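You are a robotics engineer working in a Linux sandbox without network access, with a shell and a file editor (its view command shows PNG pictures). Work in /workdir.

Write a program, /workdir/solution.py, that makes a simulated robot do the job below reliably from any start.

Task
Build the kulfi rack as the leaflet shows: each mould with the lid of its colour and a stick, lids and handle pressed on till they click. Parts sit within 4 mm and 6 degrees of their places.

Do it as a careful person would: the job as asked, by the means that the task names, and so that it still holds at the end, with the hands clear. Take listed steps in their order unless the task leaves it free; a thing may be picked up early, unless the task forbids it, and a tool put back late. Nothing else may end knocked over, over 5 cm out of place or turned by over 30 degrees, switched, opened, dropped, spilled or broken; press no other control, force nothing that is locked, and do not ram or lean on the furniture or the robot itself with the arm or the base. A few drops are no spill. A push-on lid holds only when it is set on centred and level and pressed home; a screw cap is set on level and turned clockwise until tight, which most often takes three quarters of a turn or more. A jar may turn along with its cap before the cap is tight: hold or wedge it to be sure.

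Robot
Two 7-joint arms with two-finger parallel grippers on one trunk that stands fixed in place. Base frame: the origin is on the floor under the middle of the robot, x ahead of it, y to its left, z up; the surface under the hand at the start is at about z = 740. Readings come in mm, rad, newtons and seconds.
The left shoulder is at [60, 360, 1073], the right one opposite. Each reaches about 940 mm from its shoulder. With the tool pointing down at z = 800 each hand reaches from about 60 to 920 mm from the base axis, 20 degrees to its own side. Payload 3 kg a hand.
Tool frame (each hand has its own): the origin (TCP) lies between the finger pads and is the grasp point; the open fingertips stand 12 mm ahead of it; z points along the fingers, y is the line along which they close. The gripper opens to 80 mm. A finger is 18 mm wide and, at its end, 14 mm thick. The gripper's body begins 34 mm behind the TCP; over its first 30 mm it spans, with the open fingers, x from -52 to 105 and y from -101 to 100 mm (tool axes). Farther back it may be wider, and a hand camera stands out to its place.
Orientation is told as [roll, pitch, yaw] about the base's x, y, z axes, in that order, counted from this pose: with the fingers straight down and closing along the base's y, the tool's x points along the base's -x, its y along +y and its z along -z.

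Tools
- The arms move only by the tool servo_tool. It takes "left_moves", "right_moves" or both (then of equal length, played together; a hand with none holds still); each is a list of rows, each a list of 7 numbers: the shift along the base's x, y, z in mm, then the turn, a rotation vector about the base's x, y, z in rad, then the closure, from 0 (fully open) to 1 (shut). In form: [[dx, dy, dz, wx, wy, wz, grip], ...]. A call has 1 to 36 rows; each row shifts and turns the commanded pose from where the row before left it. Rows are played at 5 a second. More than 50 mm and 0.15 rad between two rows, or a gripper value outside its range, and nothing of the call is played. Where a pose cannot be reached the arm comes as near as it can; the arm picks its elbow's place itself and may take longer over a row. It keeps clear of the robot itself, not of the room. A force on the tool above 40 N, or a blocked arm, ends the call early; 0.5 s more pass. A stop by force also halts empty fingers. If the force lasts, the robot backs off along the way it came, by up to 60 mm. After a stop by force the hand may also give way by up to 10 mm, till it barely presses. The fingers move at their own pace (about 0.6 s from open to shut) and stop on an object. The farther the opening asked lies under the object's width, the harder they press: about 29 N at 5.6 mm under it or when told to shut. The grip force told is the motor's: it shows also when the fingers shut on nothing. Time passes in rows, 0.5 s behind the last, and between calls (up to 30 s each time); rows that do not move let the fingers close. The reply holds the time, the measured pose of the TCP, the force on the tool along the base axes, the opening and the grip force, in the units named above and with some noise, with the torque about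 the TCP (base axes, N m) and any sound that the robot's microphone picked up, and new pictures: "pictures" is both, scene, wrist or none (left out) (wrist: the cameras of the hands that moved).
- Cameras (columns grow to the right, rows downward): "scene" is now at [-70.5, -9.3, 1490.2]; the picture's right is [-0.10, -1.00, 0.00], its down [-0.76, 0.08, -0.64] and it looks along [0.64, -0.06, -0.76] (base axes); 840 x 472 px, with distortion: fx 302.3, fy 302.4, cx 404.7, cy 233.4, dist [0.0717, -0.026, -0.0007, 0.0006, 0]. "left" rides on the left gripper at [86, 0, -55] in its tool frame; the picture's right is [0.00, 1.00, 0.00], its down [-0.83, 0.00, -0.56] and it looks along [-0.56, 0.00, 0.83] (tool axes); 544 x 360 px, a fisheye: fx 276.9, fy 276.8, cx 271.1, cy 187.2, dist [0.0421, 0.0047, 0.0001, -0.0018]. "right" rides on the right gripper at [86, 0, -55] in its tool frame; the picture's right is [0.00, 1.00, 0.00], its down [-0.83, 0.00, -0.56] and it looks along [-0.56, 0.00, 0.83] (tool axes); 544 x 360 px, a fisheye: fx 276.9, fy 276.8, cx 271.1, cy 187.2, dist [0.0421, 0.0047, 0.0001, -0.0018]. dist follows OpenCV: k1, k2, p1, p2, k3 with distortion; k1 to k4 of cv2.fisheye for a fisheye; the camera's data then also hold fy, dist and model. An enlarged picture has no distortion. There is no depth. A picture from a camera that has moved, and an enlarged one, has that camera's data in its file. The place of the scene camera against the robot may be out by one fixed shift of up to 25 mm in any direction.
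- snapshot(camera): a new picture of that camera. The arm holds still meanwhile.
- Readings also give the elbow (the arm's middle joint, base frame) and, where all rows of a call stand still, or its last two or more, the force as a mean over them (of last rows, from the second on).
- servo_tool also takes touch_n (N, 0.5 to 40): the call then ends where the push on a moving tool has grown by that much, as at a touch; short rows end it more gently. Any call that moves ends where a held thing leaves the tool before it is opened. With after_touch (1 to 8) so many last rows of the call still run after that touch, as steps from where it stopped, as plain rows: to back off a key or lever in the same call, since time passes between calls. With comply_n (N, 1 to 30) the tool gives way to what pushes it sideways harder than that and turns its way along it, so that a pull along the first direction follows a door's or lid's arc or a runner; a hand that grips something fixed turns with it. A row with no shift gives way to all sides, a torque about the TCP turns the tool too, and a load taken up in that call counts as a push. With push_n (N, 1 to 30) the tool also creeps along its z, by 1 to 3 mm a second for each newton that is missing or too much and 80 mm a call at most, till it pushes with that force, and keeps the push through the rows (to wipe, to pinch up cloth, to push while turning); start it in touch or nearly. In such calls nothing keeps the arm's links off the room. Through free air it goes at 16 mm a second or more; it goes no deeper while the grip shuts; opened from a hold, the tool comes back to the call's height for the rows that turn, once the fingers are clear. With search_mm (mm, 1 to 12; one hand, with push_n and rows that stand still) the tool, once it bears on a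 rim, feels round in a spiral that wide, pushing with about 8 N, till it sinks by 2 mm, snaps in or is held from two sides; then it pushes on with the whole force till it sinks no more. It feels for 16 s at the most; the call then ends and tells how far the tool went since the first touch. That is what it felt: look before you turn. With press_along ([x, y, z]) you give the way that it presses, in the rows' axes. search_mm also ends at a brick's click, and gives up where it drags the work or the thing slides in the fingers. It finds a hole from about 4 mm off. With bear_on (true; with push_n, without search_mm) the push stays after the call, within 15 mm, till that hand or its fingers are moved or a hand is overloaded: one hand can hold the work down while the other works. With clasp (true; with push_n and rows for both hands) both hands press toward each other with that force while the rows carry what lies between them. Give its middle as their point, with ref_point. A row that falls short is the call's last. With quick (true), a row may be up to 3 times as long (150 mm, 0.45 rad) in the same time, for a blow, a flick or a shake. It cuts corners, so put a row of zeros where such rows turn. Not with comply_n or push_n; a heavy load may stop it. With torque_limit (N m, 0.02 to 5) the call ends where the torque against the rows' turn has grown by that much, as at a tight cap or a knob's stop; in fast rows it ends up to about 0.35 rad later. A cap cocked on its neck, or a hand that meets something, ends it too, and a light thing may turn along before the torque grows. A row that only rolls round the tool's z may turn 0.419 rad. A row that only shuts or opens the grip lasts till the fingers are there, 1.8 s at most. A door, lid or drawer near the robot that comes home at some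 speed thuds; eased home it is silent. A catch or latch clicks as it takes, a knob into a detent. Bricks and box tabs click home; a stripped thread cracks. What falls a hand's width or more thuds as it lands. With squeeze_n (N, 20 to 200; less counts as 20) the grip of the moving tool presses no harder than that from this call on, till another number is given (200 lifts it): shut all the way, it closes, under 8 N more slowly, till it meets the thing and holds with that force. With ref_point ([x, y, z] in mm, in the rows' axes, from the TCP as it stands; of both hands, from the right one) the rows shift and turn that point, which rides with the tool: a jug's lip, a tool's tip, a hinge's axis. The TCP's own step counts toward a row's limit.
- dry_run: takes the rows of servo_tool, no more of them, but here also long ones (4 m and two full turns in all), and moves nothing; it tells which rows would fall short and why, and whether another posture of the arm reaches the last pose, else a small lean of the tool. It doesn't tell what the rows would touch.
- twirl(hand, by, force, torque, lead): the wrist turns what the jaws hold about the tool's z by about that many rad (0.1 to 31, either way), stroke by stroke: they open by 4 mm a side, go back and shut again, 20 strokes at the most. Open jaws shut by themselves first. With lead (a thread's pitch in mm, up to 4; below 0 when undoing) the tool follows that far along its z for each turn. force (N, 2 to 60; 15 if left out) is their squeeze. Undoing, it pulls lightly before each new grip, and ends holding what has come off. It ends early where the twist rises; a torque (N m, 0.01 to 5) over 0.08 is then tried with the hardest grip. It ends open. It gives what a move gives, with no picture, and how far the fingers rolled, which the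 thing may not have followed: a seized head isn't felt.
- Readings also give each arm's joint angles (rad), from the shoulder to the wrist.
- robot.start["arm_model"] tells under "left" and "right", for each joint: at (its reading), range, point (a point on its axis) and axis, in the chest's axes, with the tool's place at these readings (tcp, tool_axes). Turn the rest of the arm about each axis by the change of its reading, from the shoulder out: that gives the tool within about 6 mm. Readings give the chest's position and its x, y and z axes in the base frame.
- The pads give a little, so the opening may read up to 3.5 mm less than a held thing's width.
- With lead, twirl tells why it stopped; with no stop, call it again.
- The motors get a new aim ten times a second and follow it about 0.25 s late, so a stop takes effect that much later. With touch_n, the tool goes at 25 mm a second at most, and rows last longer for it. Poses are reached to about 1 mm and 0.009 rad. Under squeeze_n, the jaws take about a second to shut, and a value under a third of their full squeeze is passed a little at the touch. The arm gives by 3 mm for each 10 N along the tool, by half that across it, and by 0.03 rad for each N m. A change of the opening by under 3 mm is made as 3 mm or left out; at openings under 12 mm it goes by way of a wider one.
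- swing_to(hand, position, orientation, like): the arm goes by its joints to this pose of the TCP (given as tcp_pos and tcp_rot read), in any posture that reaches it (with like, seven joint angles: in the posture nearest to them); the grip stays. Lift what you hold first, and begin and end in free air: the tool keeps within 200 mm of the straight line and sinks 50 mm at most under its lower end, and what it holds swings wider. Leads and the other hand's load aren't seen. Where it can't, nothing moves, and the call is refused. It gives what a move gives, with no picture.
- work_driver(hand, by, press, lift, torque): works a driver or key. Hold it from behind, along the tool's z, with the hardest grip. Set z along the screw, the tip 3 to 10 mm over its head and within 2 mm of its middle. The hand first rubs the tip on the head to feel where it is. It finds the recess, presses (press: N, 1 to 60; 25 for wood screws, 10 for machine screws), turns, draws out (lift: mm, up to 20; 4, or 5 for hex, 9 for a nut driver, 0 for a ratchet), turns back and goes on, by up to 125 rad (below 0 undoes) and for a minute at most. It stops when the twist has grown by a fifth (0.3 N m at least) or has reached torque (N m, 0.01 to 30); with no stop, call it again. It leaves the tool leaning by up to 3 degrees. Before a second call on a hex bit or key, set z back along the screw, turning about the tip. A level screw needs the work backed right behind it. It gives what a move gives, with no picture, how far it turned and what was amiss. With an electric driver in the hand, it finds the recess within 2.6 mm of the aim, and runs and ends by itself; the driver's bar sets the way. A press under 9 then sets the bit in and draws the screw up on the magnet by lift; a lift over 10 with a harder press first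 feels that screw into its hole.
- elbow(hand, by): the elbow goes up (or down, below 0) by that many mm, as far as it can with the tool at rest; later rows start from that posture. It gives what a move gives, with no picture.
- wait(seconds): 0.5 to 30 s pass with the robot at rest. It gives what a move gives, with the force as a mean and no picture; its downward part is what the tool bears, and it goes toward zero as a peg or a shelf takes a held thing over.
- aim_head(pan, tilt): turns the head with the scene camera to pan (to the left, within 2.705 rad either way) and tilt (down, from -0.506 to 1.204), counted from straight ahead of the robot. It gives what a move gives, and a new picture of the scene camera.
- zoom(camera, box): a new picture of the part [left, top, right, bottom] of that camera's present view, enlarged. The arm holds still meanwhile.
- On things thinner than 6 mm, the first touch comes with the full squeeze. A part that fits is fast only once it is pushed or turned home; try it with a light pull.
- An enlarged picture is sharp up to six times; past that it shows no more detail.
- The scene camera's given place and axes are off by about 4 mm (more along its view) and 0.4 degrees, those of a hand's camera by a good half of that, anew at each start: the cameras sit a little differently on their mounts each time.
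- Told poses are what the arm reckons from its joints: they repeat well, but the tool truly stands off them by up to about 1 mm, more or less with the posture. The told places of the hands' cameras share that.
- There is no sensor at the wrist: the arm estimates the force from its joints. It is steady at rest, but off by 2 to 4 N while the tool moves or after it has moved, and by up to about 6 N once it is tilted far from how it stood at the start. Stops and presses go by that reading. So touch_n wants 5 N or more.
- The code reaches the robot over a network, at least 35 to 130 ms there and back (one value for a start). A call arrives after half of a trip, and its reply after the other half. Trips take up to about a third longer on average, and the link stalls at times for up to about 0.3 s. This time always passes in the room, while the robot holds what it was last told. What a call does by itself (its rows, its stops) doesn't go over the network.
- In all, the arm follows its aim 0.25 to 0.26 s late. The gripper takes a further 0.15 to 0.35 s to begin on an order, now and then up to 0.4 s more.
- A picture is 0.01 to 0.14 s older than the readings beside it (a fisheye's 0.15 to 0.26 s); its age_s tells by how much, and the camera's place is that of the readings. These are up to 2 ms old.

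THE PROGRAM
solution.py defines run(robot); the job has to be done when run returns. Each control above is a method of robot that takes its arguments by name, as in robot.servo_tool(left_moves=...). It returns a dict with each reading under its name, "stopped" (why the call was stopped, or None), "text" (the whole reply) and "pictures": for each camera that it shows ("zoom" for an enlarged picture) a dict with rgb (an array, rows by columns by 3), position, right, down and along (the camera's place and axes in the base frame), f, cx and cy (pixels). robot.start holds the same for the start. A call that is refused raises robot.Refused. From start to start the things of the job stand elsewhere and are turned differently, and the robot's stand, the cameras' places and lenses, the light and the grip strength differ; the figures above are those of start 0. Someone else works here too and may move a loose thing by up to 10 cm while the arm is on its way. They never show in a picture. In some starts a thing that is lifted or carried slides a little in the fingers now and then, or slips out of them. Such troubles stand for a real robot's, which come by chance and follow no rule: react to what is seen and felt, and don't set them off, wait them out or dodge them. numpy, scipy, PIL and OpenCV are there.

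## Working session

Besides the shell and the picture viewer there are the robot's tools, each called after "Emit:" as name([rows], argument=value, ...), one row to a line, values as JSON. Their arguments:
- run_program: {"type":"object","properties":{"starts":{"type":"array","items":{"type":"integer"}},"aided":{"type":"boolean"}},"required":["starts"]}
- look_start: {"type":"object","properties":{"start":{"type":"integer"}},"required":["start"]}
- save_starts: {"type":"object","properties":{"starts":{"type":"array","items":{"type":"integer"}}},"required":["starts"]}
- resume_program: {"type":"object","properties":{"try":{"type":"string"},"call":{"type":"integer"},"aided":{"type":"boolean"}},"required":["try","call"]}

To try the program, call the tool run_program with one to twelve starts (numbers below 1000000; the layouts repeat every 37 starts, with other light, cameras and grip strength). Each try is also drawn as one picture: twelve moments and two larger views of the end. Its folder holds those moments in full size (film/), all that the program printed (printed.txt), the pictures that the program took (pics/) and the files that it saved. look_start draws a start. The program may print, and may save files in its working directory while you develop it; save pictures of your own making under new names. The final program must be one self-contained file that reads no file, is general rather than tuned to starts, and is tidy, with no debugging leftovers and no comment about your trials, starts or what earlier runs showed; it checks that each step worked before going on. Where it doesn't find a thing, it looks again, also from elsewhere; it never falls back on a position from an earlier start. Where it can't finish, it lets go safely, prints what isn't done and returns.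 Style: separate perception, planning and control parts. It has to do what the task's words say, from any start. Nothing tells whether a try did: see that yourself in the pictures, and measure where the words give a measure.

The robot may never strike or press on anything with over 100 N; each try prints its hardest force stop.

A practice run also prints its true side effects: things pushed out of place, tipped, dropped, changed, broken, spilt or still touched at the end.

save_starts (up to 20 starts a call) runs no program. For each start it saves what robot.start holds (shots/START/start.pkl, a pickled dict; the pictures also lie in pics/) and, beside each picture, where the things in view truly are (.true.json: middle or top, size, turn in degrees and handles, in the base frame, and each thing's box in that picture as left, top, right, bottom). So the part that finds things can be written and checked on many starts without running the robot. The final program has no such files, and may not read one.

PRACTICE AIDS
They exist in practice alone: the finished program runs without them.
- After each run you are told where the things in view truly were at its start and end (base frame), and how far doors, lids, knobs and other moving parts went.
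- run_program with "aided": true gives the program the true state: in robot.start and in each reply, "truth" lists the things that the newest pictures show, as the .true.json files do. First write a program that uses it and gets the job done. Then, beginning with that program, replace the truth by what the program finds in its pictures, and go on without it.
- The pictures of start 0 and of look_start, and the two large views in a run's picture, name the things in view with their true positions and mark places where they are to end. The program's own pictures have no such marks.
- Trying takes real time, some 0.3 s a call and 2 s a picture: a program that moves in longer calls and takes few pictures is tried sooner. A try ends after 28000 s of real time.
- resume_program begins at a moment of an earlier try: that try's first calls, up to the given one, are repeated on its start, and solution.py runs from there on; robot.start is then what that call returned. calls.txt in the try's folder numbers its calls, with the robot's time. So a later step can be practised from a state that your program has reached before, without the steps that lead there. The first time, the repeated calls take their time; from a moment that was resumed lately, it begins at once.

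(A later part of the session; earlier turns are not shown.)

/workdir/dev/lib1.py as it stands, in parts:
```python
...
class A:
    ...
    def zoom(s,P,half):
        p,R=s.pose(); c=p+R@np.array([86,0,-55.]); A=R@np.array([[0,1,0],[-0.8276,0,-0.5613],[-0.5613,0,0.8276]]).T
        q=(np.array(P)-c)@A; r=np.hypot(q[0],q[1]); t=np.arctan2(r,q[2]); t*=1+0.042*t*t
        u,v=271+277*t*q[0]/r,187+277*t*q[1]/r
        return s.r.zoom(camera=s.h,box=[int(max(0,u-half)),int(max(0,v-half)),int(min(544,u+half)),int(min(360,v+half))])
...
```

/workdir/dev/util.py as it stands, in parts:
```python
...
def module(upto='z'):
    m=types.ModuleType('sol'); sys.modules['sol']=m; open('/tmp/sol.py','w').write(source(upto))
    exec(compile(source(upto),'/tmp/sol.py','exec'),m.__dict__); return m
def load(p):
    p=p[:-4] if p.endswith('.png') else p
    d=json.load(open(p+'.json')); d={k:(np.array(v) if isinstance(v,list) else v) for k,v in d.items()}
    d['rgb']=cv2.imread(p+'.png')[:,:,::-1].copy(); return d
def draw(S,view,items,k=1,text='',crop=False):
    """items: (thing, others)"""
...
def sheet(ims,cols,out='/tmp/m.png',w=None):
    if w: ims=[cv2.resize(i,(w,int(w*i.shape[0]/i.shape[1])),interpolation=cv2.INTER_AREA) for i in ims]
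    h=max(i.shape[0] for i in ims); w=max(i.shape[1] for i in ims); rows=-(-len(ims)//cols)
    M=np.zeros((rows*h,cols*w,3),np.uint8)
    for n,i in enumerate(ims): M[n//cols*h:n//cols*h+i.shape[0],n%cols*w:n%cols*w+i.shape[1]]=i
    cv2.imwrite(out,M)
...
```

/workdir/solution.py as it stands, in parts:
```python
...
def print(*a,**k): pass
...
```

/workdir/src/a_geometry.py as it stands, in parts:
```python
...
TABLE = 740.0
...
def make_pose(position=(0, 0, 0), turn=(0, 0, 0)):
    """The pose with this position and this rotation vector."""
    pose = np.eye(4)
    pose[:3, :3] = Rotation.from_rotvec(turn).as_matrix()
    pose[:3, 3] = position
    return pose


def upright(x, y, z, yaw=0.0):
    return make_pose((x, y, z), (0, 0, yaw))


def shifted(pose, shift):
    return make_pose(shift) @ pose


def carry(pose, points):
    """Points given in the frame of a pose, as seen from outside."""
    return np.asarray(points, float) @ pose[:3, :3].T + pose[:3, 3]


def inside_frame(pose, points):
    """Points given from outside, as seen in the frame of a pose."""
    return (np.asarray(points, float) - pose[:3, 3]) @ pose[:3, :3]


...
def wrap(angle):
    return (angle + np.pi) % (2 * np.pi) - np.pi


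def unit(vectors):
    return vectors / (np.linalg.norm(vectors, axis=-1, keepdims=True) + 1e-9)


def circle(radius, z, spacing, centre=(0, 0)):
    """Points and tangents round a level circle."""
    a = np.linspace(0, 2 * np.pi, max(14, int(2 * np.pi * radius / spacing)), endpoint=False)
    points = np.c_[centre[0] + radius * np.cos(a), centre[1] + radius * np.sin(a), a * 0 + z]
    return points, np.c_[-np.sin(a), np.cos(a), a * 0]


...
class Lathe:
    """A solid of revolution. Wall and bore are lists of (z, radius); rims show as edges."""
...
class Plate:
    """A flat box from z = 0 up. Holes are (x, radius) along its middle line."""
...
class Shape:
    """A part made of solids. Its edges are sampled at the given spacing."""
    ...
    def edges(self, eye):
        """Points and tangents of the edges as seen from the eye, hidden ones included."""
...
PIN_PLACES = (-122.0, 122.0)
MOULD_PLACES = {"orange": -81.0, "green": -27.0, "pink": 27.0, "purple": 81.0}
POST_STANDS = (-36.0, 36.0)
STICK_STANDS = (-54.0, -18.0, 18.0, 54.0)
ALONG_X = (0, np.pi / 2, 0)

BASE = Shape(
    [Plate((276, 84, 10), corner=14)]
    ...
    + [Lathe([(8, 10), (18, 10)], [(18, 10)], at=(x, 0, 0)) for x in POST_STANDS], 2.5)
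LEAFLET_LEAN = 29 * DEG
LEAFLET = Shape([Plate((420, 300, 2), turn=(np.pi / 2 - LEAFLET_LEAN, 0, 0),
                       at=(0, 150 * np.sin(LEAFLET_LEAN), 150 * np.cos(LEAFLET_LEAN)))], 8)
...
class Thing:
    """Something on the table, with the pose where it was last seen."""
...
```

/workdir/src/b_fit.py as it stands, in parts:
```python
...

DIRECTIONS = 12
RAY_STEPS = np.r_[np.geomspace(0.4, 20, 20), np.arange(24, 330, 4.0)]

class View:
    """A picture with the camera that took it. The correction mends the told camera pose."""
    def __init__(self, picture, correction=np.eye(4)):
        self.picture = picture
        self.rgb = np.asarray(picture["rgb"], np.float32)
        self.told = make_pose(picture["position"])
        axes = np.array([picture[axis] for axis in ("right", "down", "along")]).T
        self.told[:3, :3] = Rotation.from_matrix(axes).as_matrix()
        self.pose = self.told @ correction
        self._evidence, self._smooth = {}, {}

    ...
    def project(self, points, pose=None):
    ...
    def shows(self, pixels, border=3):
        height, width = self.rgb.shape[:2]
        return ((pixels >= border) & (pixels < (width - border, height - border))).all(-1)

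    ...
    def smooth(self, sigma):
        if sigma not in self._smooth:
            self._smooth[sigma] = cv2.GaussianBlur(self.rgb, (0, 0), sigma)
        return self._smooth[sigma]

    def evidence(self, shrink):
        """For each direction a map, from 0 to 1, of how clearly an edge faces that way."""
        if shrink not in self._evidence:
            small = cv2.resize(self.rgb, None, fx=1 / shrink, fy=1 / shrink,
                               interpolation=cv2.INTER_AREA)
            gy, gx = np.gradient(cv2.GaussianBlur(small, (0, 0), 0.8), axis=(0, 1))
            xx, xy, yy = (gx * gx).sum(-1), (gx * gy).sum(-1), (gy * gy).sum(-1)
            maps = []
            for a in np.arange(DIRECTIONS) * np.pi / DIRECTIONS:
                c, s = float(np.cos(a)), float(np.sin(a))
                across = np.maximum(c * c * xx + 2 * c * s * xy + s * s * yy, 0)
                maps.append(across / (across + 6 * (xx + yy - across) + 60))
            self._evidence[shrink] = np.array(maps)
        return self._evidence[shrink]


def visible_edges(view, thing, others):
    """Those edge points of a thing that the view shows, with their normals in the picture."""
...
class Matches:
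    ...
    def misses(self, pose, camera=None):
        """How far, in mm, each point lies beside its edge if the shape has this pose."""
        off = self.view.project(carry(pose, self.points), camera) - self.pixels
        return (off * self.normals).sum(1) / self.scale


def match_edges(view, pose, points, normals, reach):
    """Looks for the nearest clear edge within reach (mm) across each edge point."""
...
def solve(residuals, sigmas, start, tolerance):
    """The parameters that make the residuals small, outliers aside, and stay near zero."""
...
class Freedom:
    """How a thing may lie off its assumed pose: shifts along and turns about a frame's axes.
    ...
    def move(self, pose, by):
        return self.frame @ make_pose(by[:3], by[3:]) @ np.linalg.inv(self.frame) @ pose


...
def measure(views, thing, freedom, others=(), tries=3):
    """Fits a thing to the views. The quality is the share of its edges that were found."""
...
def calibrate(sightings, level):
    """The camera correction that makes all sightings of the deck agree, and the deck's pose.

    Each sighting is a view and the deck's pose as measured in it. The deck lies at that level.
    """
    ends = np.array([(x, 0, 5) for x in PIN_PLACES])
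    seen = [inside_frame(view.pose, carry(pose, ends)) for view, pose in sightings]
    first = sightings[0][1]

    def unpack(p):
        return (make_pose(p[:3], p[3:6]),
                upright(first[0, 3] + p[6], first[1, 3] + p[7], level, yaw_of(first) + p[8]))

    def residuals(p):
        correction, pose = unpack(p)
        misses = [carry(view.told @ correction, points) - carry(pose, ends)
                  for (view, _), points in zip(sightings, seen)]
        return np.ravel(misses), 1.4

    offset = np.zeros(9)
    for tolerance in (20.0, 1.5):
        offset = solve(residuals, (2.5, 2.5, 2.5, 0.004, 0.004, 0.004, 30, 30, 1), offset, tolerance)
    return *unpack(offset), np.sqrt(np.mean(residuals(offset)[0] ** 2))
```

```bash
cd /workdir/dev && sed -i 's/(2.5, 2.5, 2.5, 0.004, 0.004, 0.004, 30, 30, 1)/(2, 2, 4, 0.004, 0.004, 0.004, 30, 30, 1)/' ../src/b_fit.py && cat > dims.py <<'E'
# fits the dimensions of a shape to many views
from util import *
from scipy.optimize import least_squares
def fit_dims(S,factory,d0,cases,sig,rounds=3,verbose=True):
    """cases: list of dict(views,pose,ranges,sigmas,others,frame optional)"""
    d=np.array(d0,float); names=None
    for r in range(rounds):
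        shape=factory(d); rows=[]; qs=[]
        H=np.diag(1/np.array(sig,float)**2); g=H@(np.array(d0)-d)
        for c in cases:
            t=S.Thing('x',shape,c['pose']); fr=S.Freedom(c.get('frame',c['pose']),c['ranges'] if r==0 else tuple(min(x,1.0 if i<3 else 0.005) for i,x in enumerate(c['ranges'])),c['sigmas'])
            f=S.measure(c['views'],t,fr,c.get('others',())); c['q']=f.quality
            if f.quality<c.get('minq',0.3): continue
            c['pose']=f.pose; qs.append(f.quality); A=[];b=[]
            for v in c['views']:
                eye=S.inside_frame(f.pose,v.eye); P0,_=shape.edges(eye)
                P,n=S.visible_edges(v,S.replace(t,pose=f.pose),c.get('others',()))
                if len(P)<6: continue
                idx=np.argmin(((P[:,None]-P0[None])**2).sum(-1),1)
                m=S.match_edges(v,f.pose,P,n,c.get('reach',1.0)); e=m.misses(f.pose); cols=[]
                for k in range(len(d)):
                    for h in (1e-3,-1e-3):
                        dd=d.copy(); dd[k]+=h; P1,_=factory(dd).edges(eye)
                        if P1.shape==P0.shape: break
                    cols.append((S.replace(m,points=P1[idx]).misses(f.pose)-e)/h if P1.shape==P0.shape else 0*e)
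                for k in range(6):
                    by=np.zeros(6); by[k]=1e-4; cols.append((m.misses(fr.move(f.pose,by))-e)/1e-4)
                w=m.weights/(1+(e/c.get('tol',0.6))**2); A.append(np.array(cols).T*w[:,None]); b.append(-e*w)
            A=np.vstack(A); b=np.concatenate(b); n=len(d); N=A.T@A/.25; y=A.T@b/.25
            N[n:,n:]+=np.diag(1/np.array(c['sigmas'],float)**2); K=N[:n,n:]@np.linalg.inv(N[n:,n:])
            H=H+N[:n,:n]-K@N[n:,:n]; g=g+y[:n]-K@y[n:]
        d=d+np.linalg.solve(H,g)
        if verbose: print('n',len(qs),'q %.2f'%np.mean(qs),d)
    print('sd',np.sqrt(np.diag(np.linalg.inv(H))))
    return d
E
cat > t3.py <<'E'
from dims import *
S=module('b'); cal=json.load(open('cal.json')); L=S.Lathe
def handle(d):
    a,r,h,w,z,sl,sr,z0=d
    return S.Shape([L([(z0,r),(h,r),(h+.01,w),(92,w)],[(z0,r),(h,r)],at=(x,0,0)) for x in (-a,a)]+[L([(-110,w),(-sl-.01,w),(-sl,sr),(sl,sr),(sl+.01,w),(110,w)],[(-sl,sr),(sl,sr)],at=(0,0,z),turn=S.ALONG_X)],2.5)
def base(d):
    l,w,t,a,top,r,r2=d
    return S.Shape([S.Plate((l,w,t),corner=14)]+[L([(t,r),(top,r)],[(top,r),(top,r2),(top-1.5,6.5)],at=(x,0,0),bore=[(top-1.5,6.5),(top,r2)]) for x in (-a,a)],2.5)
def deck(d):
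    l,w,t,a,r,b,c,R=d
    return S.Shape([S.Plate((l,w,t),holes=[(x,r) for x in (-a,a)]+[(x,R) for x in (-b,-c,c,b)],at=(0,0,5-t))],3)
H=[];B=[];D=[]
for run,(C,pose) in cal.items():
    T=json.load(open(run+'/truth.json')); pose=np.array(pose)
    pics=[load(f) for f in sorted(glob.glob(run+'/pics/*zoom.png'))]; vs=[S.View(p,np.array(C)) for p in pics if p['rgb'].shape[1]==544]
    hp=pose@S.make_pose((0,42,-12)); b=[t for t in T if 'base' in t['name']][0]
    for v in vs:
        H.append(dict(views=[v],pose=hp,ranges=(4,4,0,0,0,0),sigmas=(9,9,.3,.02,.002,.02),deck=pose,others=[S.Thing('d',S.DECK,pose)]))
        D.append(dict(views=[v],pose=pose,ranges=(2,2,0,0,0,0),sigmas=(9,9,.3,.002,.002,.02)))
    B.append(dict(views=vs,pose=S.upright(*b['centre'][:2],740,np.radians(b['yaw'])),ranges=(4,4,0,0,0,0.01),sigmas=(9,9,.1,.001,.001,.02),others=[S.Thing('h',S.HANDLE,hp)]))
dh=fit_dims(S,handle,[122,9.5,24,3,104,45,7.5,0],H[::2]+H[1::4],[1,1,3,1,3,2,1,3],4)
print(np.array([[*S.inside_frame(c['deck'],c['pose'][:3,3]),np.degrees((np.linalg.inv(c['deck'])@c['pose'])[1,2])] for c in H[::4]]))
db=fit_dims(S,base,[276,84,10,122,26,11,8],B,[2,2,2,1,2,1,1])
dd=fit_dims(S,deck,[272,54,5,122,4.8,81,27,19.5],D[::2],[1]*8)
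ims=[draw(S,c['views'][0],[(S.Thing('h',handle(dh),c['pose']),c['others'])],2,'%.2f'%c['q'],crop=500) for c in (H[1],H[8],H[10])]
ims+=[draw(S,c['views'][k],[(S.Thing('h',base(db),c['pose']),c['others'])],2,'%.2f'%c['q'],crop=500) for c,k in ((B[0],1),(B[2],1),(B[5],0))]
sheet(ims,3)
E
python3 t3.py
```

```text
n 36 q 0.58 [121.66   9.3   24.03   2.98 104.26  44.72   7.54   0.7 ]
n 36 q 0.61 [121.35   9.06  23.84   2.97 104.48  44.46   7.57   1.36]
n 36 q 0.66 [121.19   8.88  23.55   2.97 104.62  44.27   7.59   1.68]
n 36 q 0.71 [121.18   8.81  23.38   2.97 104.64  44.18   7.6    1.67]
sd [0.25 0.02 0.45 0.01 0.28 0.1  0.02 0.5 ]
[[ -0.5   44.97 -12.32   0.05]
 [ -0.8   45.23 -12.46   0.03]
 [  0.15  45.71 -12.21   0.15]
 [ -0.9   45.61 -12.12   0.05]
 [ -0.8   45.59 -12.22   0.21]
 [ -0.89  45.86 -12.3   -0.16]
 [ -1.5   45.31 -12.74   0.58]
 [ -1.96  45.83 -12.23   0.08]
 [ -0.99  45.2  -12.52   0.28]
 [ -0.53  44.83 -12.16   0.28]
 [ -0.79  45.61 -12.08   0.13]
 [ -0.64  45.34 -11.11  -0.04]]
n 12 q 0.59 [275.89  84.    10.05 121.99  26.18  10.98   7.88]
n 12 q 0.61 [275.83  83.99  10.09 121.98  26.33  10.97   7.76]
n 12 q 0.61 [275.76  83.97  10.12 121.97  26.44  10.96   7.67]
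sd [0.06 0.03 0.03 0.03 0.04 0.02 0.03]
n 24 q 0.79 [271.86  54.13   3.97 121.97   4.63  80.93  26.96  19.36]
n 24 q 0.85 [271.82  54.19   3.57 121.93   4.59  80.89  26.95  19.3 ]
n 24 q 0.86 [271.78  54.23   3.31 121.9    4.58  80.87  26.94  19.27]
sd [0.07 0.02 0.05 0.04 0.02 0.03 0.02 0.01]
```

View /tmp/m.png

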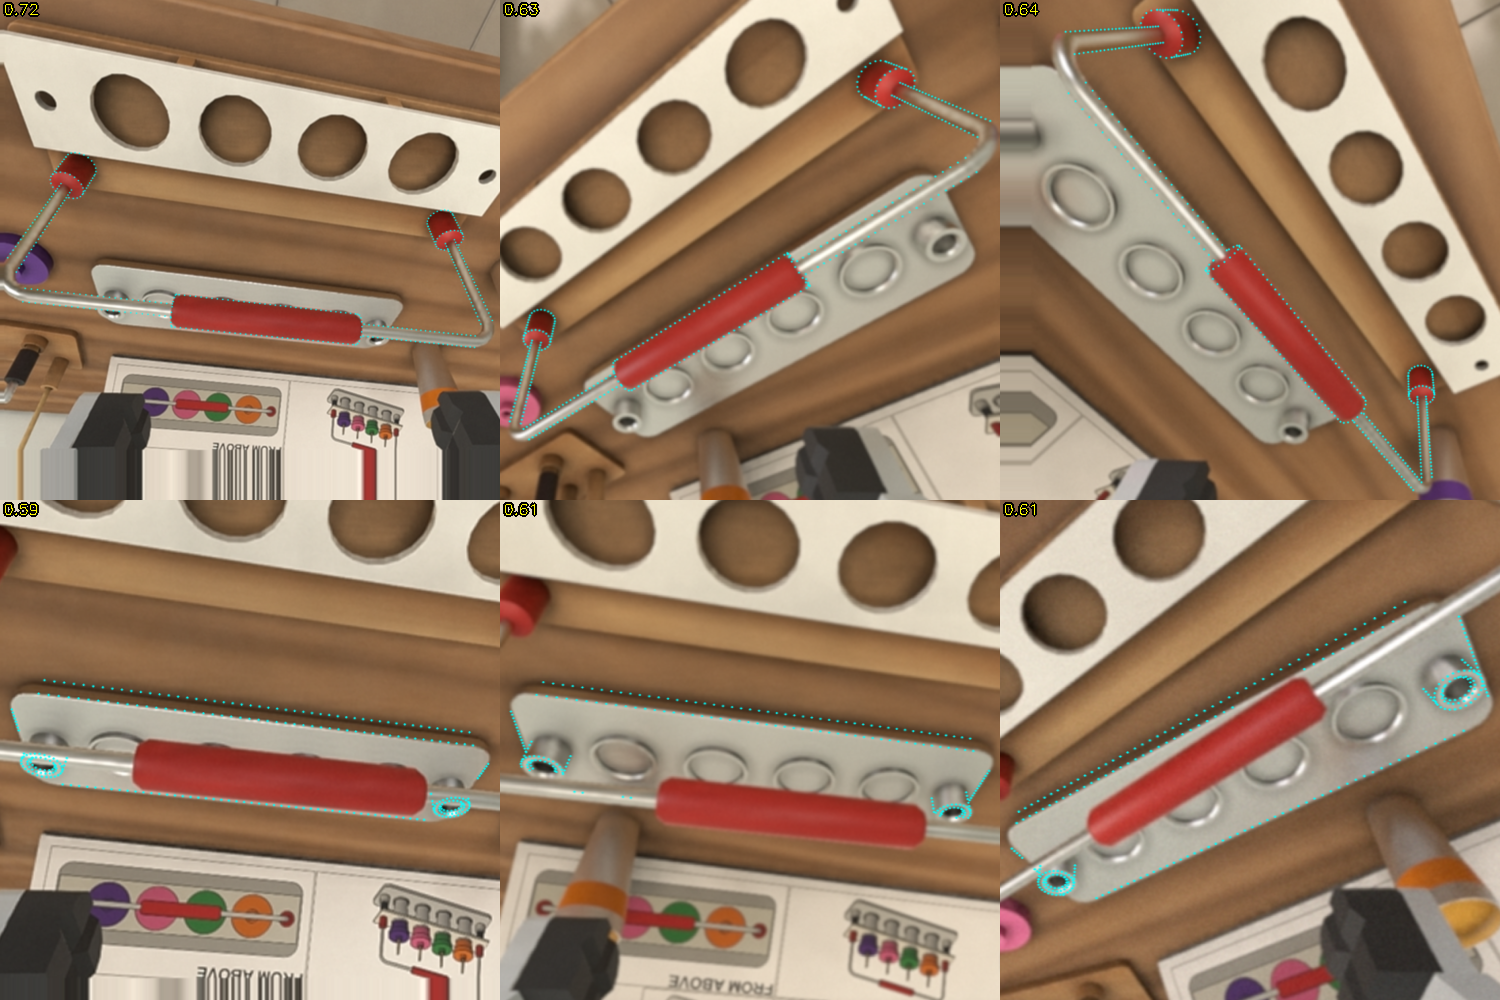

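```bash
cd /workdir/dev && python3 - <<'E'
import json
T=json.load(open('/workdir/runs/013_start43/truth.json'))
seen=set()
for t in T:
    k=t['name'].split()[-1]
    if k not in seen: seen.add(k); print({a:b for a,b in t.items() if a!='box'})
E
grep -h "holed deck" /workdir/runs/0{07,08,10}_start5/printed.txt | head -3 | cut -c1-300
```

```text
{'name': 'kulfi rack base', 'centre': [612.0, -49.0, 753.0], 'size': [276.0, 84.0, 26.0], 'yaw': -131.0, 'tilt': 0, 'foot_top_z': [740.0, 766.0]}
{'name': 'rack post', 'centre': [477.0, -225.0, 782.0], 'size': [18.0, 18.0, 68.0], 'yaw': -129.0, 'tilt': 0, 'foot_top_z': [748.0, 816.0]}
{'name': 'holed deck', 'centre': [505.0, 57.0, 762.0], 'size': [272.0, 54.0, 5.0], 'yaw': -131.0, 'tilt': 0, 'foot_top_z': [760.0, 765.0]}
{'name': 'orange kulfi mould', 'centre': [616.0, -179.0, 782.0], 'size': [41.0, 41.0, 85.0], 'yaw': -55.0, 'tilt': 0, 'foot_top_z': [740.0, 825.0]}
{'name': 'bamboo stick', 'centre': [520.0, -236.0, 810.0], 'size': [5.0, 5.0, 125.0], 'yaw': -129.0, 'tilt': 0, 'foot_top_z': [748.0, 873.0]}
{'name': 'orange mould lid', 'centre': [319.0, -183.0, 749.0], 'size': [47.0, 47.0, 19.0], 'yaw': 79.0, 'tilt': 0, 'foot_top_z': [740.0, 759.0]}
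```

```bash
cd /workdir/dev && cat > t4.py <<'E'
from util import *
import collections
S=module('b'); cal=json.load(open('cal.json')); st=collections.defaultdict(list); ims=[]; sc={}
for run,(C,pose) in cal.items():
    T=json.load(open(run+'/truth.json')); pose=np.array(pose)
    pics=[load(f) for f in sorted(glob.glob(run+'/pics/*zoom.png'))]; p=[p for p in pics if p['rgb'].shape[1]!=544][0]
    v=S.View(p); deck=S.Thing('d',S.DECK,pose)
    f=S.measure([v],deck,S.Freedom(pose,(45,45,0,0,0,0),(99,99,40,.005,.005,.01)))
    ray=S.make_pose(f.pose[:3,3]); ray[:3,:3]=v.pose[:3,:3]
    f=S.measure([v],S.replace(deck,pose=f.pose),S.Freedom(ray,(2,2,35,0,0,0),(99,99,60,.007,.007,.007)))
    sh=pose[:3,3]-f.pose[:3,3]; Cs=np.linalg.inv(v.told)@S.shifted(v.told,sh); sc[run]=sh.tolist()
    print(run[-7:],'%.2f'%f.quality,sh,end=' | ')
    v=S.View(p,Cs); hsv=cv2.cvtColor(v.smooth(0.8)/255,cv2.COLOR_RGB2HSV)
    def put(k,P):
        u=np.rint(v.project(np.array(P,float))).astype(int)
        if v.shows(u): st[k].append(hsv[u[1],u[0]])
    for t in T:
        c=np.array(t['centre']); e=S.unit((v.eye-c)*(1,1,0)); n=t['name']; s=np.cross(e,S.UP)
        if 'lid' in n: put(n.split()[0]+' lid',[*(c+15*s)[:2],752]); put('table',[*(c+40*s)[:2],740])
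        if 'kulfi mould' in n:
            put(n.split()[0]+' band',[*(c+19*e)[:2],810]); put(n.split()[0]+' in',[*(c+8*e)[:2],825]); put(n.split()[0]+' wall',[*(c-12*e)[:2],825]); put('steel',[*(c+16*e)[:2],780])
        if 'post' in n: put('post',c)
        if 'stick' in n: put('stick',c+(0,0,20))
        if 'deck' in n: put('deck',[*c[:2],765]); put('sleeve',S.carry(pose,(0,45.5,92)))
        if 'base' in n: put('base',S.carry(S.upright(*c[:2],750,np.radians(t['yaw'])),(54,30,0)))
    ims.append(p['rgb'][:,:,::-1])
json.dump(sc,open('scene.json','w')); print()
for k in sorted(st):
    a=np.array(st[k]); a[:,0]=(a[:,0]-np.median(a[:,0])+180)%360-180+np.median(a[:,0]); print('%-12s'%k,*[np.percentile(a[:,i],[5,50,95]) for i in range(3)])
sheet([ims[i] for i in (2,5,7,9)],2,w=760)
E
python3 t4.py
```

```text
_start0 0.76 [-11.33  -7.01 -11.24] | _start1 0.83 [ -7.37 -18.24 -10.04] | start43 0.77 [ -5.21  -9.49 -21.22] | start46 0.79 [ 0.4   7.39 -8.02] | start48 0.74 [-17.94  -6.66   4.97] | start53 0.78 [-1.93 17.07 -9.89] | start55 0.77 [-20.05   1.55  -2.7 ] | start60 0.75 [ -9.43   3.85 -14.27] | start64 0.78 [-14.25  -3.53  -0.58] | start65 0.81 [ 18.81  -1.66 -21.17] | start69 0.77 [-22.33  -5.07  -6.44] | start72 0.78 [ -0.11 -10.86  -9.67] | 
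base         [ 35.6   55.91 113.56] [0.06 0.1  0.16] [0.53 0.61 0.72]
deck         [34.4  45.15 72.27] [0.05 0.12 0.18] [0.74 0.88 0.97]
green band   [112.39 116.88 123.3 ] [0.51 0.54 0.57] [0.35 0.4  0.47]
green in     [63.45 69.63 76.73] [0.39 0.44 0.48] [0.53 0.63 0.73]
green lid    [116.48 121.13 127.08] [0.49 0.51 0.53] [0.46 0.54 0.59]
green wall   [64.81 70.96 78.77] [0.4  0.44 0.46] [0.41 0.52 0.57]
orange band  [25.98 27.61 29.01] [0.8  0.87 0.92] [0.57 0.66 0.74]
orange in    [34.66 36.93 39.28] [0.71 0.74 0.77] [0.66 0.77 0.86]
orange lid   [25.97 27.57 29.32] [0.79 0.82 0.83] [0.71 0.84 0.94]
orange wall  [33.19 35.15 37.62] [0.66 0.72 0.77] [0.49 0.59 0.66]
pink band    [341.19 345.67 348.37] [0.5  0.54 0.57] [0.57 0.65 0.72]
pink in      [348.51 358.04 363.7 ] [0.23 0.28 0.32] [0.64 0.76 0.84]
pink lid     [338.44 343.54 346.9 ] [0.46 0.51 0.53] [0.68 0.79 0.91]
pink wall    [346.92 357.49 362.39] [0.25 0.3  0.33] [0.48 0.6  0.7 ]
post         [20.4  24.6  29.55] [0.19 0.35 0.43] [0.12 0.15 0.17]
purple band  [272.91 278.72 286.69] [0.53 0.55 0.57] [0.27 0.34 0.41]
purple in    [282.12 298.64 307.97] [0.34 0.36 0.39] [0.4  0.47 0.54]
purple lid   [268.76 277.33 309.4 ] [0.36 0.49 0.5 ] [0.37 0.45 0.55]
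purple wall  [281.21 296.74 306.89] [0.32 0.35 0.37] [0.3  0.37 0.41]
sleeve       [1.14 3.61 4.6 ] [0.6  0.73 0.74] [0.6  0.74 0.85]
steel        [25.29 28.36 31.74] [0.29 0.39 0.51] [0.36 0.44 0.51]
stick        [27.05 31.7  39.16] [0.33 0.53 0.58] [0.36 0.53 0.63]
table        [26.39 28.87 31.61] [0.44 0.52 0.56] [0.42 0.53 0.64]
```

View /tmp/m.png

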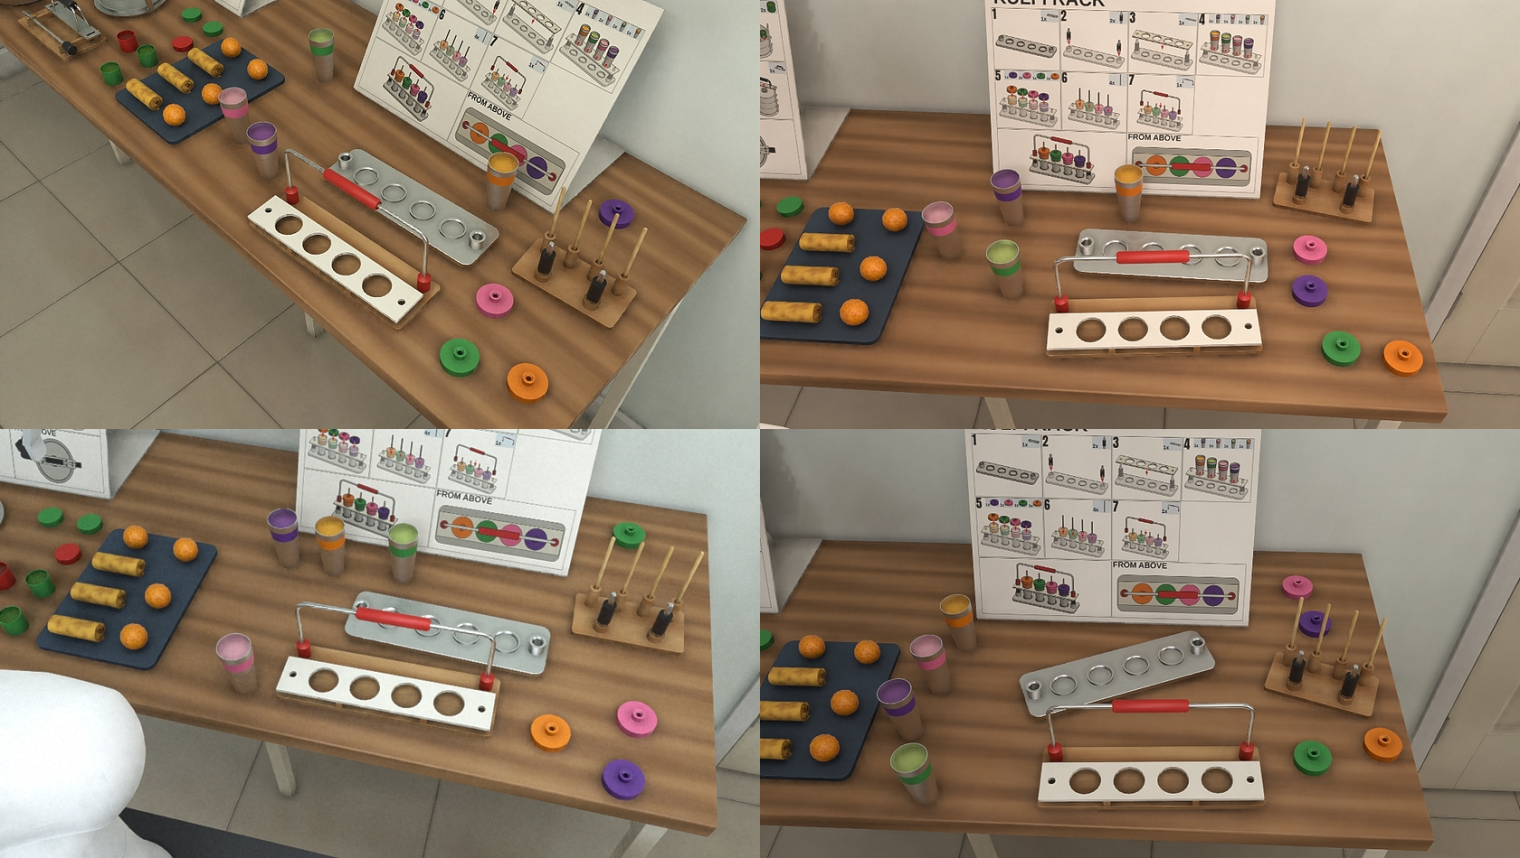

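```bash
cd /workdir && python3 - <<'E'
s=open('src/a_geometry.py').read()
a=s.index("BASE = Shape("); b=s.index("LEAFLET_LEAN =")
s=s[:a]+'''
def post_solid(at=(0, 0, 0)):
    wall = [(0, 5.5), (0.6, 6), (16, 6), (16.01, 9), (48, 9), (48.01, 4), (64, 4), (68, 1.5)]
    return Lathe(wall, [(0.3, 5.8), (16, 9), (48, 9)], at=at)


def stick_solid(at=(0, 0, 0)):
    return Lathe([(0, 2.5), (125, 2.5)], [(0, 2.5), (125, 2.5)], at=at)


BASE = Shape(
    [Plate((276, 84, 10), corner=14)]
    + [Lathe([(10, 11), (26, 11)], [(26, 11), (26, 8), (24.5, 6.5)], at=(x, 0, 0),
             bore=[(24.5, 6.5), (26, 8)]) for x in PIN_PLACES], 2.5)
POST = Shape([post_solid()], 1.5)
DECK = Shape([Plate((272, 54, 3.5), at=(0, 0, 1.5), holes=[(x, 4.7) for x in PIN_PLACES]
                    + [(x, 19.35) for x in MOULD_PLACES.values()])], 3)
MOULD = Shape([Lathe([(0, 13.5), (85, 20.5)],
                     [(0, 13.5), (63, 18.7), (77, 19.85), (85, 20.5), (85, 19.5)])], 2.5)
LID = Shape([Lathe([(0, 23.5), (12, 23.5), (12.01, 7.5), (19, 7.5)],
                   [(0, 23.5), (12, 23.5), (19, 7.5), (17.1, 3.1)],
                   bore=[(17.1, 3.1), (19, 5)])], 2)
STICK = Shape([stick_solid()], 3)
HANDLE = Shape(
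    [Lathe([(0, 8.8), (22, 8.8), (22.01, 3), (92, 3)], [(0, 8.8), (22, 8.8)], at=(x, 0, 0))
     for x in PIN_PLACES]
    + [Lathe([(-115, 3), (-44.51, 3), (-44.5, 7.6), (44.5, 7.6), (44.51, 3), (115, 3)],
             [(-44.5, 7.6), (44.5, 7.6)], at=(0, 0, 103.5), turn=ALONG_X)], 2.5)
HOLDER = Shape(
    [Lathe([(0, 8), (35, 8)], [(35, 8)], at=(x, STICK_ROW, 0)) for x in STICK_STANDS]
    + [Lathe([(0, 10), (10, 10)], [(10, 10)], at=(x, 0, 0)) for x in POST_STANDS], 2.5)
FULL_HOLDER = Shape(HOLDER.solids + [post_solid((x, 0, 0)) for x in POST_STANDS]
                    + [stick_solid((x, STICK_ROW, 0)) for x in STICK_STANDS], 3)
'''+s[b:]
s=s.replace("ALONG_X = (","STICK_ROW = 40.0\nALONG_X = (")
open('src/a_geometry.py','w').write(s)
s=open('src/b_fit.py').read()
s=s.replace("self._evidence, self._smooth = {}, {}","self._evidence, self._smooth, self._paint = {}, {}, {}")
s=s.replace('''    def evidence(self, shrink):''','''    def paint(self, name):
        """A map, from 0 to 1, of how well each pixel has the named colour."""
        if name not in self._paint:
            hue, saturation, value = cv2.split(cv2.cvtColor(self.smooth(0.8) / 255, cv2.COLOR_RGB2HSV))
            (middle, width), *bands = PAINTS[name]
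            share = np.clip((width - abs((hue - middle + 180) % 360 - 180)) / 8 + 0.5, 0, 1)
            for channel, (low, high) in zip((saturation, value), bands):
                share *= np.clip(np.minimum(channel - low, high - channel) / 0.1 + 0.5, 0, 1)
            self._paint[name] = share
        return self._paint[name]

    def evidence(self, shrink):''')
s=s.replace('''DIRECTIONS = 12
''','''# Colours as (middle and half width of the hue in degrees), saturation range, value range.
PAINTS = {
    "orange": ((30, 16), (0.64, 2), (0.3, 2)), "green": ((103, 52), (0.26, 2), (0.18, 2)),
    "pink": ((347, 24), (0.17, 0.66), (0.35, 2)), "purple": ((285, 36), (0.2, 2), (0.15, 2)),
    "red": ((2, 13), (0.58, 2), (0.25, 2)), "pale": ((0, 999), (-1, 0.27), (0.36, 2)),
    "black": ((0, 999), (-1, 2), (-1, 0.25))}
DIRECTIONS = 12
''')
open('src/b_fit.py','w').write(s)
E
cat > src/c_find.py <<'E'
# ======================================================================================
# Perception: finding a part anywhere in a picture
# ======================================================================================

@dataclass
class Stance:
    """A way for a part to rest, and the colours that it then shows.

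    Each probe is (points, colour, whether they should have it); no colour means the part's
    own. The points of a round part are given with x toward the camera. A part that is not
    round looks the same again after the given turn.
    """
    shape: Shape
    rest: np.ndarray
    probes: list
    turn: float = 0.0


def spread(xs, ys, zs):
    return np.array(list(itertools.product(xs, ys, zs)), float)


def on_leaflet(xs, heights):
    return np.array([(x, h * np.sin(LEAFLET_LEAN), h * np.cos(LEAFLET_LEAN))
                     for x in xs for h in heights])


DECK_ON_TRAY = Stance(DECK, upright(0, 0, TABLE + 20), [
    (spread((-108, 0, 108), (-17, 17), [5]), "pale", True),
    (spread(MOULD_PLACES.values(), (-6, 6), [4]), "pale", False),
    (spread((-130, -54, 54, 130), (-19, 19), [5]), "pale", True),
    (np.vstack([spread((-100, 0, 100), (-38, 38), [3]), spread((-148, 148), (-15, 15), [3])]),
     "pale", False)], np.pi)
BASE_ON_TABLE = Stance(BASE, upright(0, 0, TABLE), [
    (spread((-100, 0, 100), (-30, 30), [10]), "pale", True),
    (spread((-128, -81, -27, 27, 81, 128), (-28, 0, 28), [10]), "pale", True),
    (spread((-100, -35, 35, 100), (-53, 53), [8]), "pale", False),
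    (spread((-150, 150), (-25, 25), [8]), "pale", False)], np.pi)
HANDLE_ON_TRAY = Stance(HANDLE, upright(0, 0, TABLE + 9), [
    (spread((-36, -12, 12, 36), [0], [103.5]), "red", True),
    (spread(PIN_PLACES, [0], (6, 14)), "red", True),
    (spread((-60, 60), [0], [103.5]), "red", False)], np.pi)
HOLDER_ON_TABLE = Stance(FULL_HOLDER, upright(0, 0, TABLE + 8), [
    (spread(POST_STANDS[:1], [0], (22, 29, 36)), "black", True),
    (spread(POST_STANDS[1:], [0], (22, 29, 36)), "black", True),
    (spread((-58, -12, 0, 12, 58), (-12, 12), [29]), "black", False)], 2 * np.pi)
MOULD_STANDING = Stance(MOULD, upright(0, 0, TABLE), [
    (circle(11, 85, 9)[0], "", True),
    (np.array([(19, 0, 70), (16.5, 9.5, 70), (16.5, -9.5, 70)]), "", True),
    (spread([16], (-5, 0, 5), (25, 42)), "", False),
    (np.vstack([spread((-8, 4), (-29, 29), [85]), [(-30, 0, 85)]]), "", False)])
LID_FLAT = Stance(LID, upright(0, 0, TABLE), [
    (circle(17, 12, 9)[0], "", True),
    (np.vstack([spread((-8, 8), (-31, 31), [6]), [(31, 0, 0), (-31, 0, 12)]]), "", False)])
LEAFLET_STANDING = Stance(LEAFLET, upright(0, 0, TABLE), [
    (on_leaflet((-195, -10, 195), [8]), "pale", True),
    (spread((-190, -120, -40, 40, 120, 190), [-14], [0]), "pale", False),
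    (on_leaflet((-200, 200), (25, 60, 100, 150, 220)), "pale", True),
    (np.vstack([on_leaflet((-224, 224), [4]), spread((-224, 224), [-8], [0])]), "pale", False)],
    2 * np.pi)


def colour_score(view, stance, colour, x, y, yaw):
    """For each place and turn, how well the colours there match the stance's probes."""
    score, live = np.ones(len(x)), np.arange(len(x))
    for points, paint, wanted in stance.probes:
        cos, sin = np.cos(yaw[live, None]), np.sin(yaw[live, None])
        px, py, pz = points.T
        world = np.stack(np.broadcast_arrays(x[live, None] + cos * px - sin * py,
                                             y[live, None] + sin * px + cos * py,
                                             stance.rest[2, 3] + pz), -1)
        pixels = np.rint(view.project(world)).astype(int)
        shown = view.shows(pixels, 0)
        pixels[~shown] = 0
        share = view.paint(paint or colour)[pixels[..., 1], pixels[..., 0]]
        score[live] *= np.where(shown, share if wanted else 1 - share, 0.4 * (not wanted)).mean(1)
        live = live[score[live] > 0.15]
    return np.where(score > 0.15, score, 0)


def spot(view, stance, colour, centre, radius, count):
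    """The likeliest poses of a part within the radius of the centre, judged by colour alone."""
    step = 3.5 if stance.shape.radius < 115 else 6.0
    x, y = np.mgrid[-radius:radius:step, -radius:radius:step].reshape(2, -1)
    x, y = np.array([x, y])[:, np.hypot(x, y) < radius] + np.array(centre)[:2, None]
    if stance.turn:
        yaws = np.arange(0, stance.turn, 1.2 * step / stance.shape.radius)
        scores = np.array([colour_score(view, stance, colour, x, y, x * 0 + yaw) for yaw in yaws])
    else:
        yaws = np.arctan2(view.eye[1] - y, view.eye[0] - x)
        scores = colour_score(view, stance, colour, x, y, yaws)[None]
    turns, places = np.nonzero(scores)
    scores = scores[turns, places]
    x, y, yaws = x[places], y[places], yaws[turns if stance.turn else places]
    found = []
    while len(found) < count and scores.any():
        best = scores.argmax()
        found.append((scores[best], upright(x[best], y[best], 0, yaws[best]) @ stance.rest))
        same = np.hypot(x - x[best], y - y[best]) < 20
        scores[same & (abs(wrap(yaws - yaws[best])) < np.pi / 2)] = 0
    return found


def resting_freedom(thing, turns, reach, height=1.5):
    """Freedom of a thing that rests on something: it may lie off sideways and be turned."""
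    turn = min(0.8 * reach / thing.shape.radius, 0.15) if turns else 0
    return Freedom(make_pose(thing.middle), (reach, reach, height * (height > 2), 0, 0, turn),
                   (2 * reach, 2 * reach, height, 0.003, 0.003, 2 * turn + 1e-3))


def find(view, stance, colour, centre, radius, others=(), height=1.5):
    """Where the view may show the part near the centre: (score, pose), the best first."""
    found = []
    for colours, pose in spot(view, stance, colour, centre, radius, 6):
        thing = Thing("", stance.shape, pose)
        if found and colours < 0.6 * max(score for score, _ in found):
            break
        freedom = resting_freedom(thing, stance.turn > 0, 8, height)
        fit = measure([view], thing, freedom, others, tries=1)
        found.append((fit.quality * colours ** 0.5, fit.pose))
    return sorted(found, key=lambda item: -item[0])


E
cat > dev/t5.py <<'E'
from util import *
import time
S=module('c'); cal=json.load(open('cal.json')); sc=json.load(open('scene.json')); ims=[]; lf={}
for run,(C,dpose) in cal.items():
    T=json.load(open(run+'/truth.json')); dpose=np.array(dpose); t0=time.time()
    pics=[load(f) for f in sorted(glob.glob(run+'/pics/*zoom.png'))]; p=[p for p in pics if p['rgb'].shape[1]!=544][0]
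    raw=S.View(load(run+'/pics/001_scene')); out=[]; items=[]
    def rep(n,r,P):
        if not r: out.append(n+' NONE'); return
        e=np.linalg.norm(r[0][1][:2,3]-P[:2]) if P is not None else -1
        sec=max([s for s,q in r[1:] if np.linalg.norm(q[:2,3]-r[0][1][:2,3])>15 or n=='hol']+[0])
        out.append('%s %d/%d %.0f'%(n,r[0][0]*100,sec*100,e))
    rep('raw',S.find(raw,S.DECK_ON_TRAY,'',(550,50),600,height=25),dpose[:2,3])
    v=S.View(p); v=S.View(p,np.linalg.inv(v.told)@S.shifted(v.told,sc[run])); get=lambda k:[np.array(t['centre']) for t in T if k in t['name']]
    for n,st,col,P,rad in [('base',S.BASE_ON_TABLE,'',get('base')[0],350),('han',S.HANDLE_ON_TRAY,'',S.carry(dpose,(0,45.5,0)),150),('hol',S.HOLDER_ON_TABLE,'',np.mean(get('post'),0),600),('leaf',S.LEAFLET_STANDING,'',None,480)]+[(c[:2]+k[0],st,c,get(c+' '+k)[0],700) for c in S.MOULD_PLACES for k,st in (('kulfi',S.MOULD_STANDING),('mould lid',S.LID_FLAT))]:
        r=S.find(v,st,col,dpose[:3,3],rad); rep(n,r,P)
        if r: items.append((S.Thing(n,st.shape,r[0][1]),[]))
        if n=='leaf': lf[run]=r[0][1].tolist()
    print(run[-2:],'|'.join(out),'%.0fs'%(time.time()-t0)); ims.append(draw(S,v,items))
sheet([ims[i] for i in (2,5,7,9)],2,w=760); json.dump(lf,open('leaf.json','w'))
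E
cd dev; python3 t5.py
```

```text
t0 raw 89/0 10|base 68/34 3|han 27/20 6|hol 38/30 12|leaf 73/59 -1|ork 60/26 1|orm 40/40 711|grk 58/33 0|grm 65/42 496|pik 43/20 3|pim 67/36 653|puk 59/0 4|pum 65/60 602 19s
t1 raw 92/0 17|base 62/33 4|han 72/0 4|hol 26/24 732|leaf 71/57 -1|ork 57/32 1|orm 58/45 507|grk 49/38 2|grm 76/67 4|pik 54/21 2|pim 64/37 585|puk 59/0 4|pum 56/32 380 16s
43 raw 91/0 9|base 65/23 5|han 68/0 2|hol 35/30 8|leaf 71/22 -1|ork 60/37 3|orm 82/61 6|grk 64/36 4|grm 85/62 5|pik 44/32 4|pim 81/68 5|puk 60/31 2|pum 82/58 5 15s
46 raw 91/0 8|base 44/37 10|han 72/0 3|hol 43/26 3|leaf 81/31 -1|ork 59/36 1|orm 79/59 5|grk 55/37 4|grm 83/67 4|pik 48/36 1|pim 77/66 4|puk 58/40 4|pum 79/55 4 16s
48 raw 85/0 13|base 62/37 6|han 75/0 4|hol 69/57 7|leaf 34/33 -1|ork 49/33 1|orm 73/52 6|grk 58/32 2|grm 78/61 5|pik 48/32 3|pim 74/63 5|puk 53/31 4|pum 68/59 7 16s
53 raw 91/0 17|base 69/36 2|han 70/0 1|hol 50/36 6|leaf 82/48 -1|ork 57/29 2|orm 85/59 6|grk 59/32 2|grm 82/59 4|pik 47/36 4|pim 81/64 4|puk 59/31 4|pum 83/58 4 14s
55 raw 88/0 17|base 58/26 3|han 69/0 3|hol 40/32 1|leaf 78/24 -1|ork 48/37 0|orm 74/58 4|grk 48/35 1|grm 83/64 3|pik 50/34 1|pim 74/63 4|puk 59/33 2|pum 80/57 1 16s
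60 raw 89/0 10|base 64/34 1|han 66/0 0|hol 52/32 8|leaf 80/24 -1|ork 60/34 3|orm 82/34 2|grk 58/40 4|grm 74/56 4|pik 60/31 3|pim 81/64 3|puk 62/35 3|pum 79/58 4 16s
64 raw 90/0 9|base 70/36 4|han 73/0 5|hol 65/39 11|leaf 71/24 -1|ork 56/35 1|orm 81/58 6|grk 49/37 6|grm 83/68 6|pik 54/32 4|pim 82/67 8|puk 61/53 7|pum 61/54 5 16s
65 raw 90/0 19|base 71/34 1|han 57/0 1|hol 47/29 6|leaf 93/30 -1|ork 59/31 7|orm 84/59 3|grk 61/32 3|grm 85/62 3|pik 51/38 5|pim 81/66 4|puk 63/42 5|pum 70/60 3 14s
69 raw 91/0 19|base 72/38 3|han 77/0 3|hol 36/35 7|leaf 87/36 -1|ork 64/32 1|orm 80/47 5|grk 60/37 1|grm 83/67 4|pik 55/32 1|pim 80/65 4|puk 57/32 2|pum 84/65 3 15s
72 raw 89/0 10|base 68/21 4|han 64/0 3|hol 28/24 12|leaf 90/57 -1|ork 59/33 2|orm 84/55 8|grk 45/35 2|grm 84/66 5|pik 58/30 3|pim 83/63 6|puk 53/30 4|pum 85/61 5 15s
```

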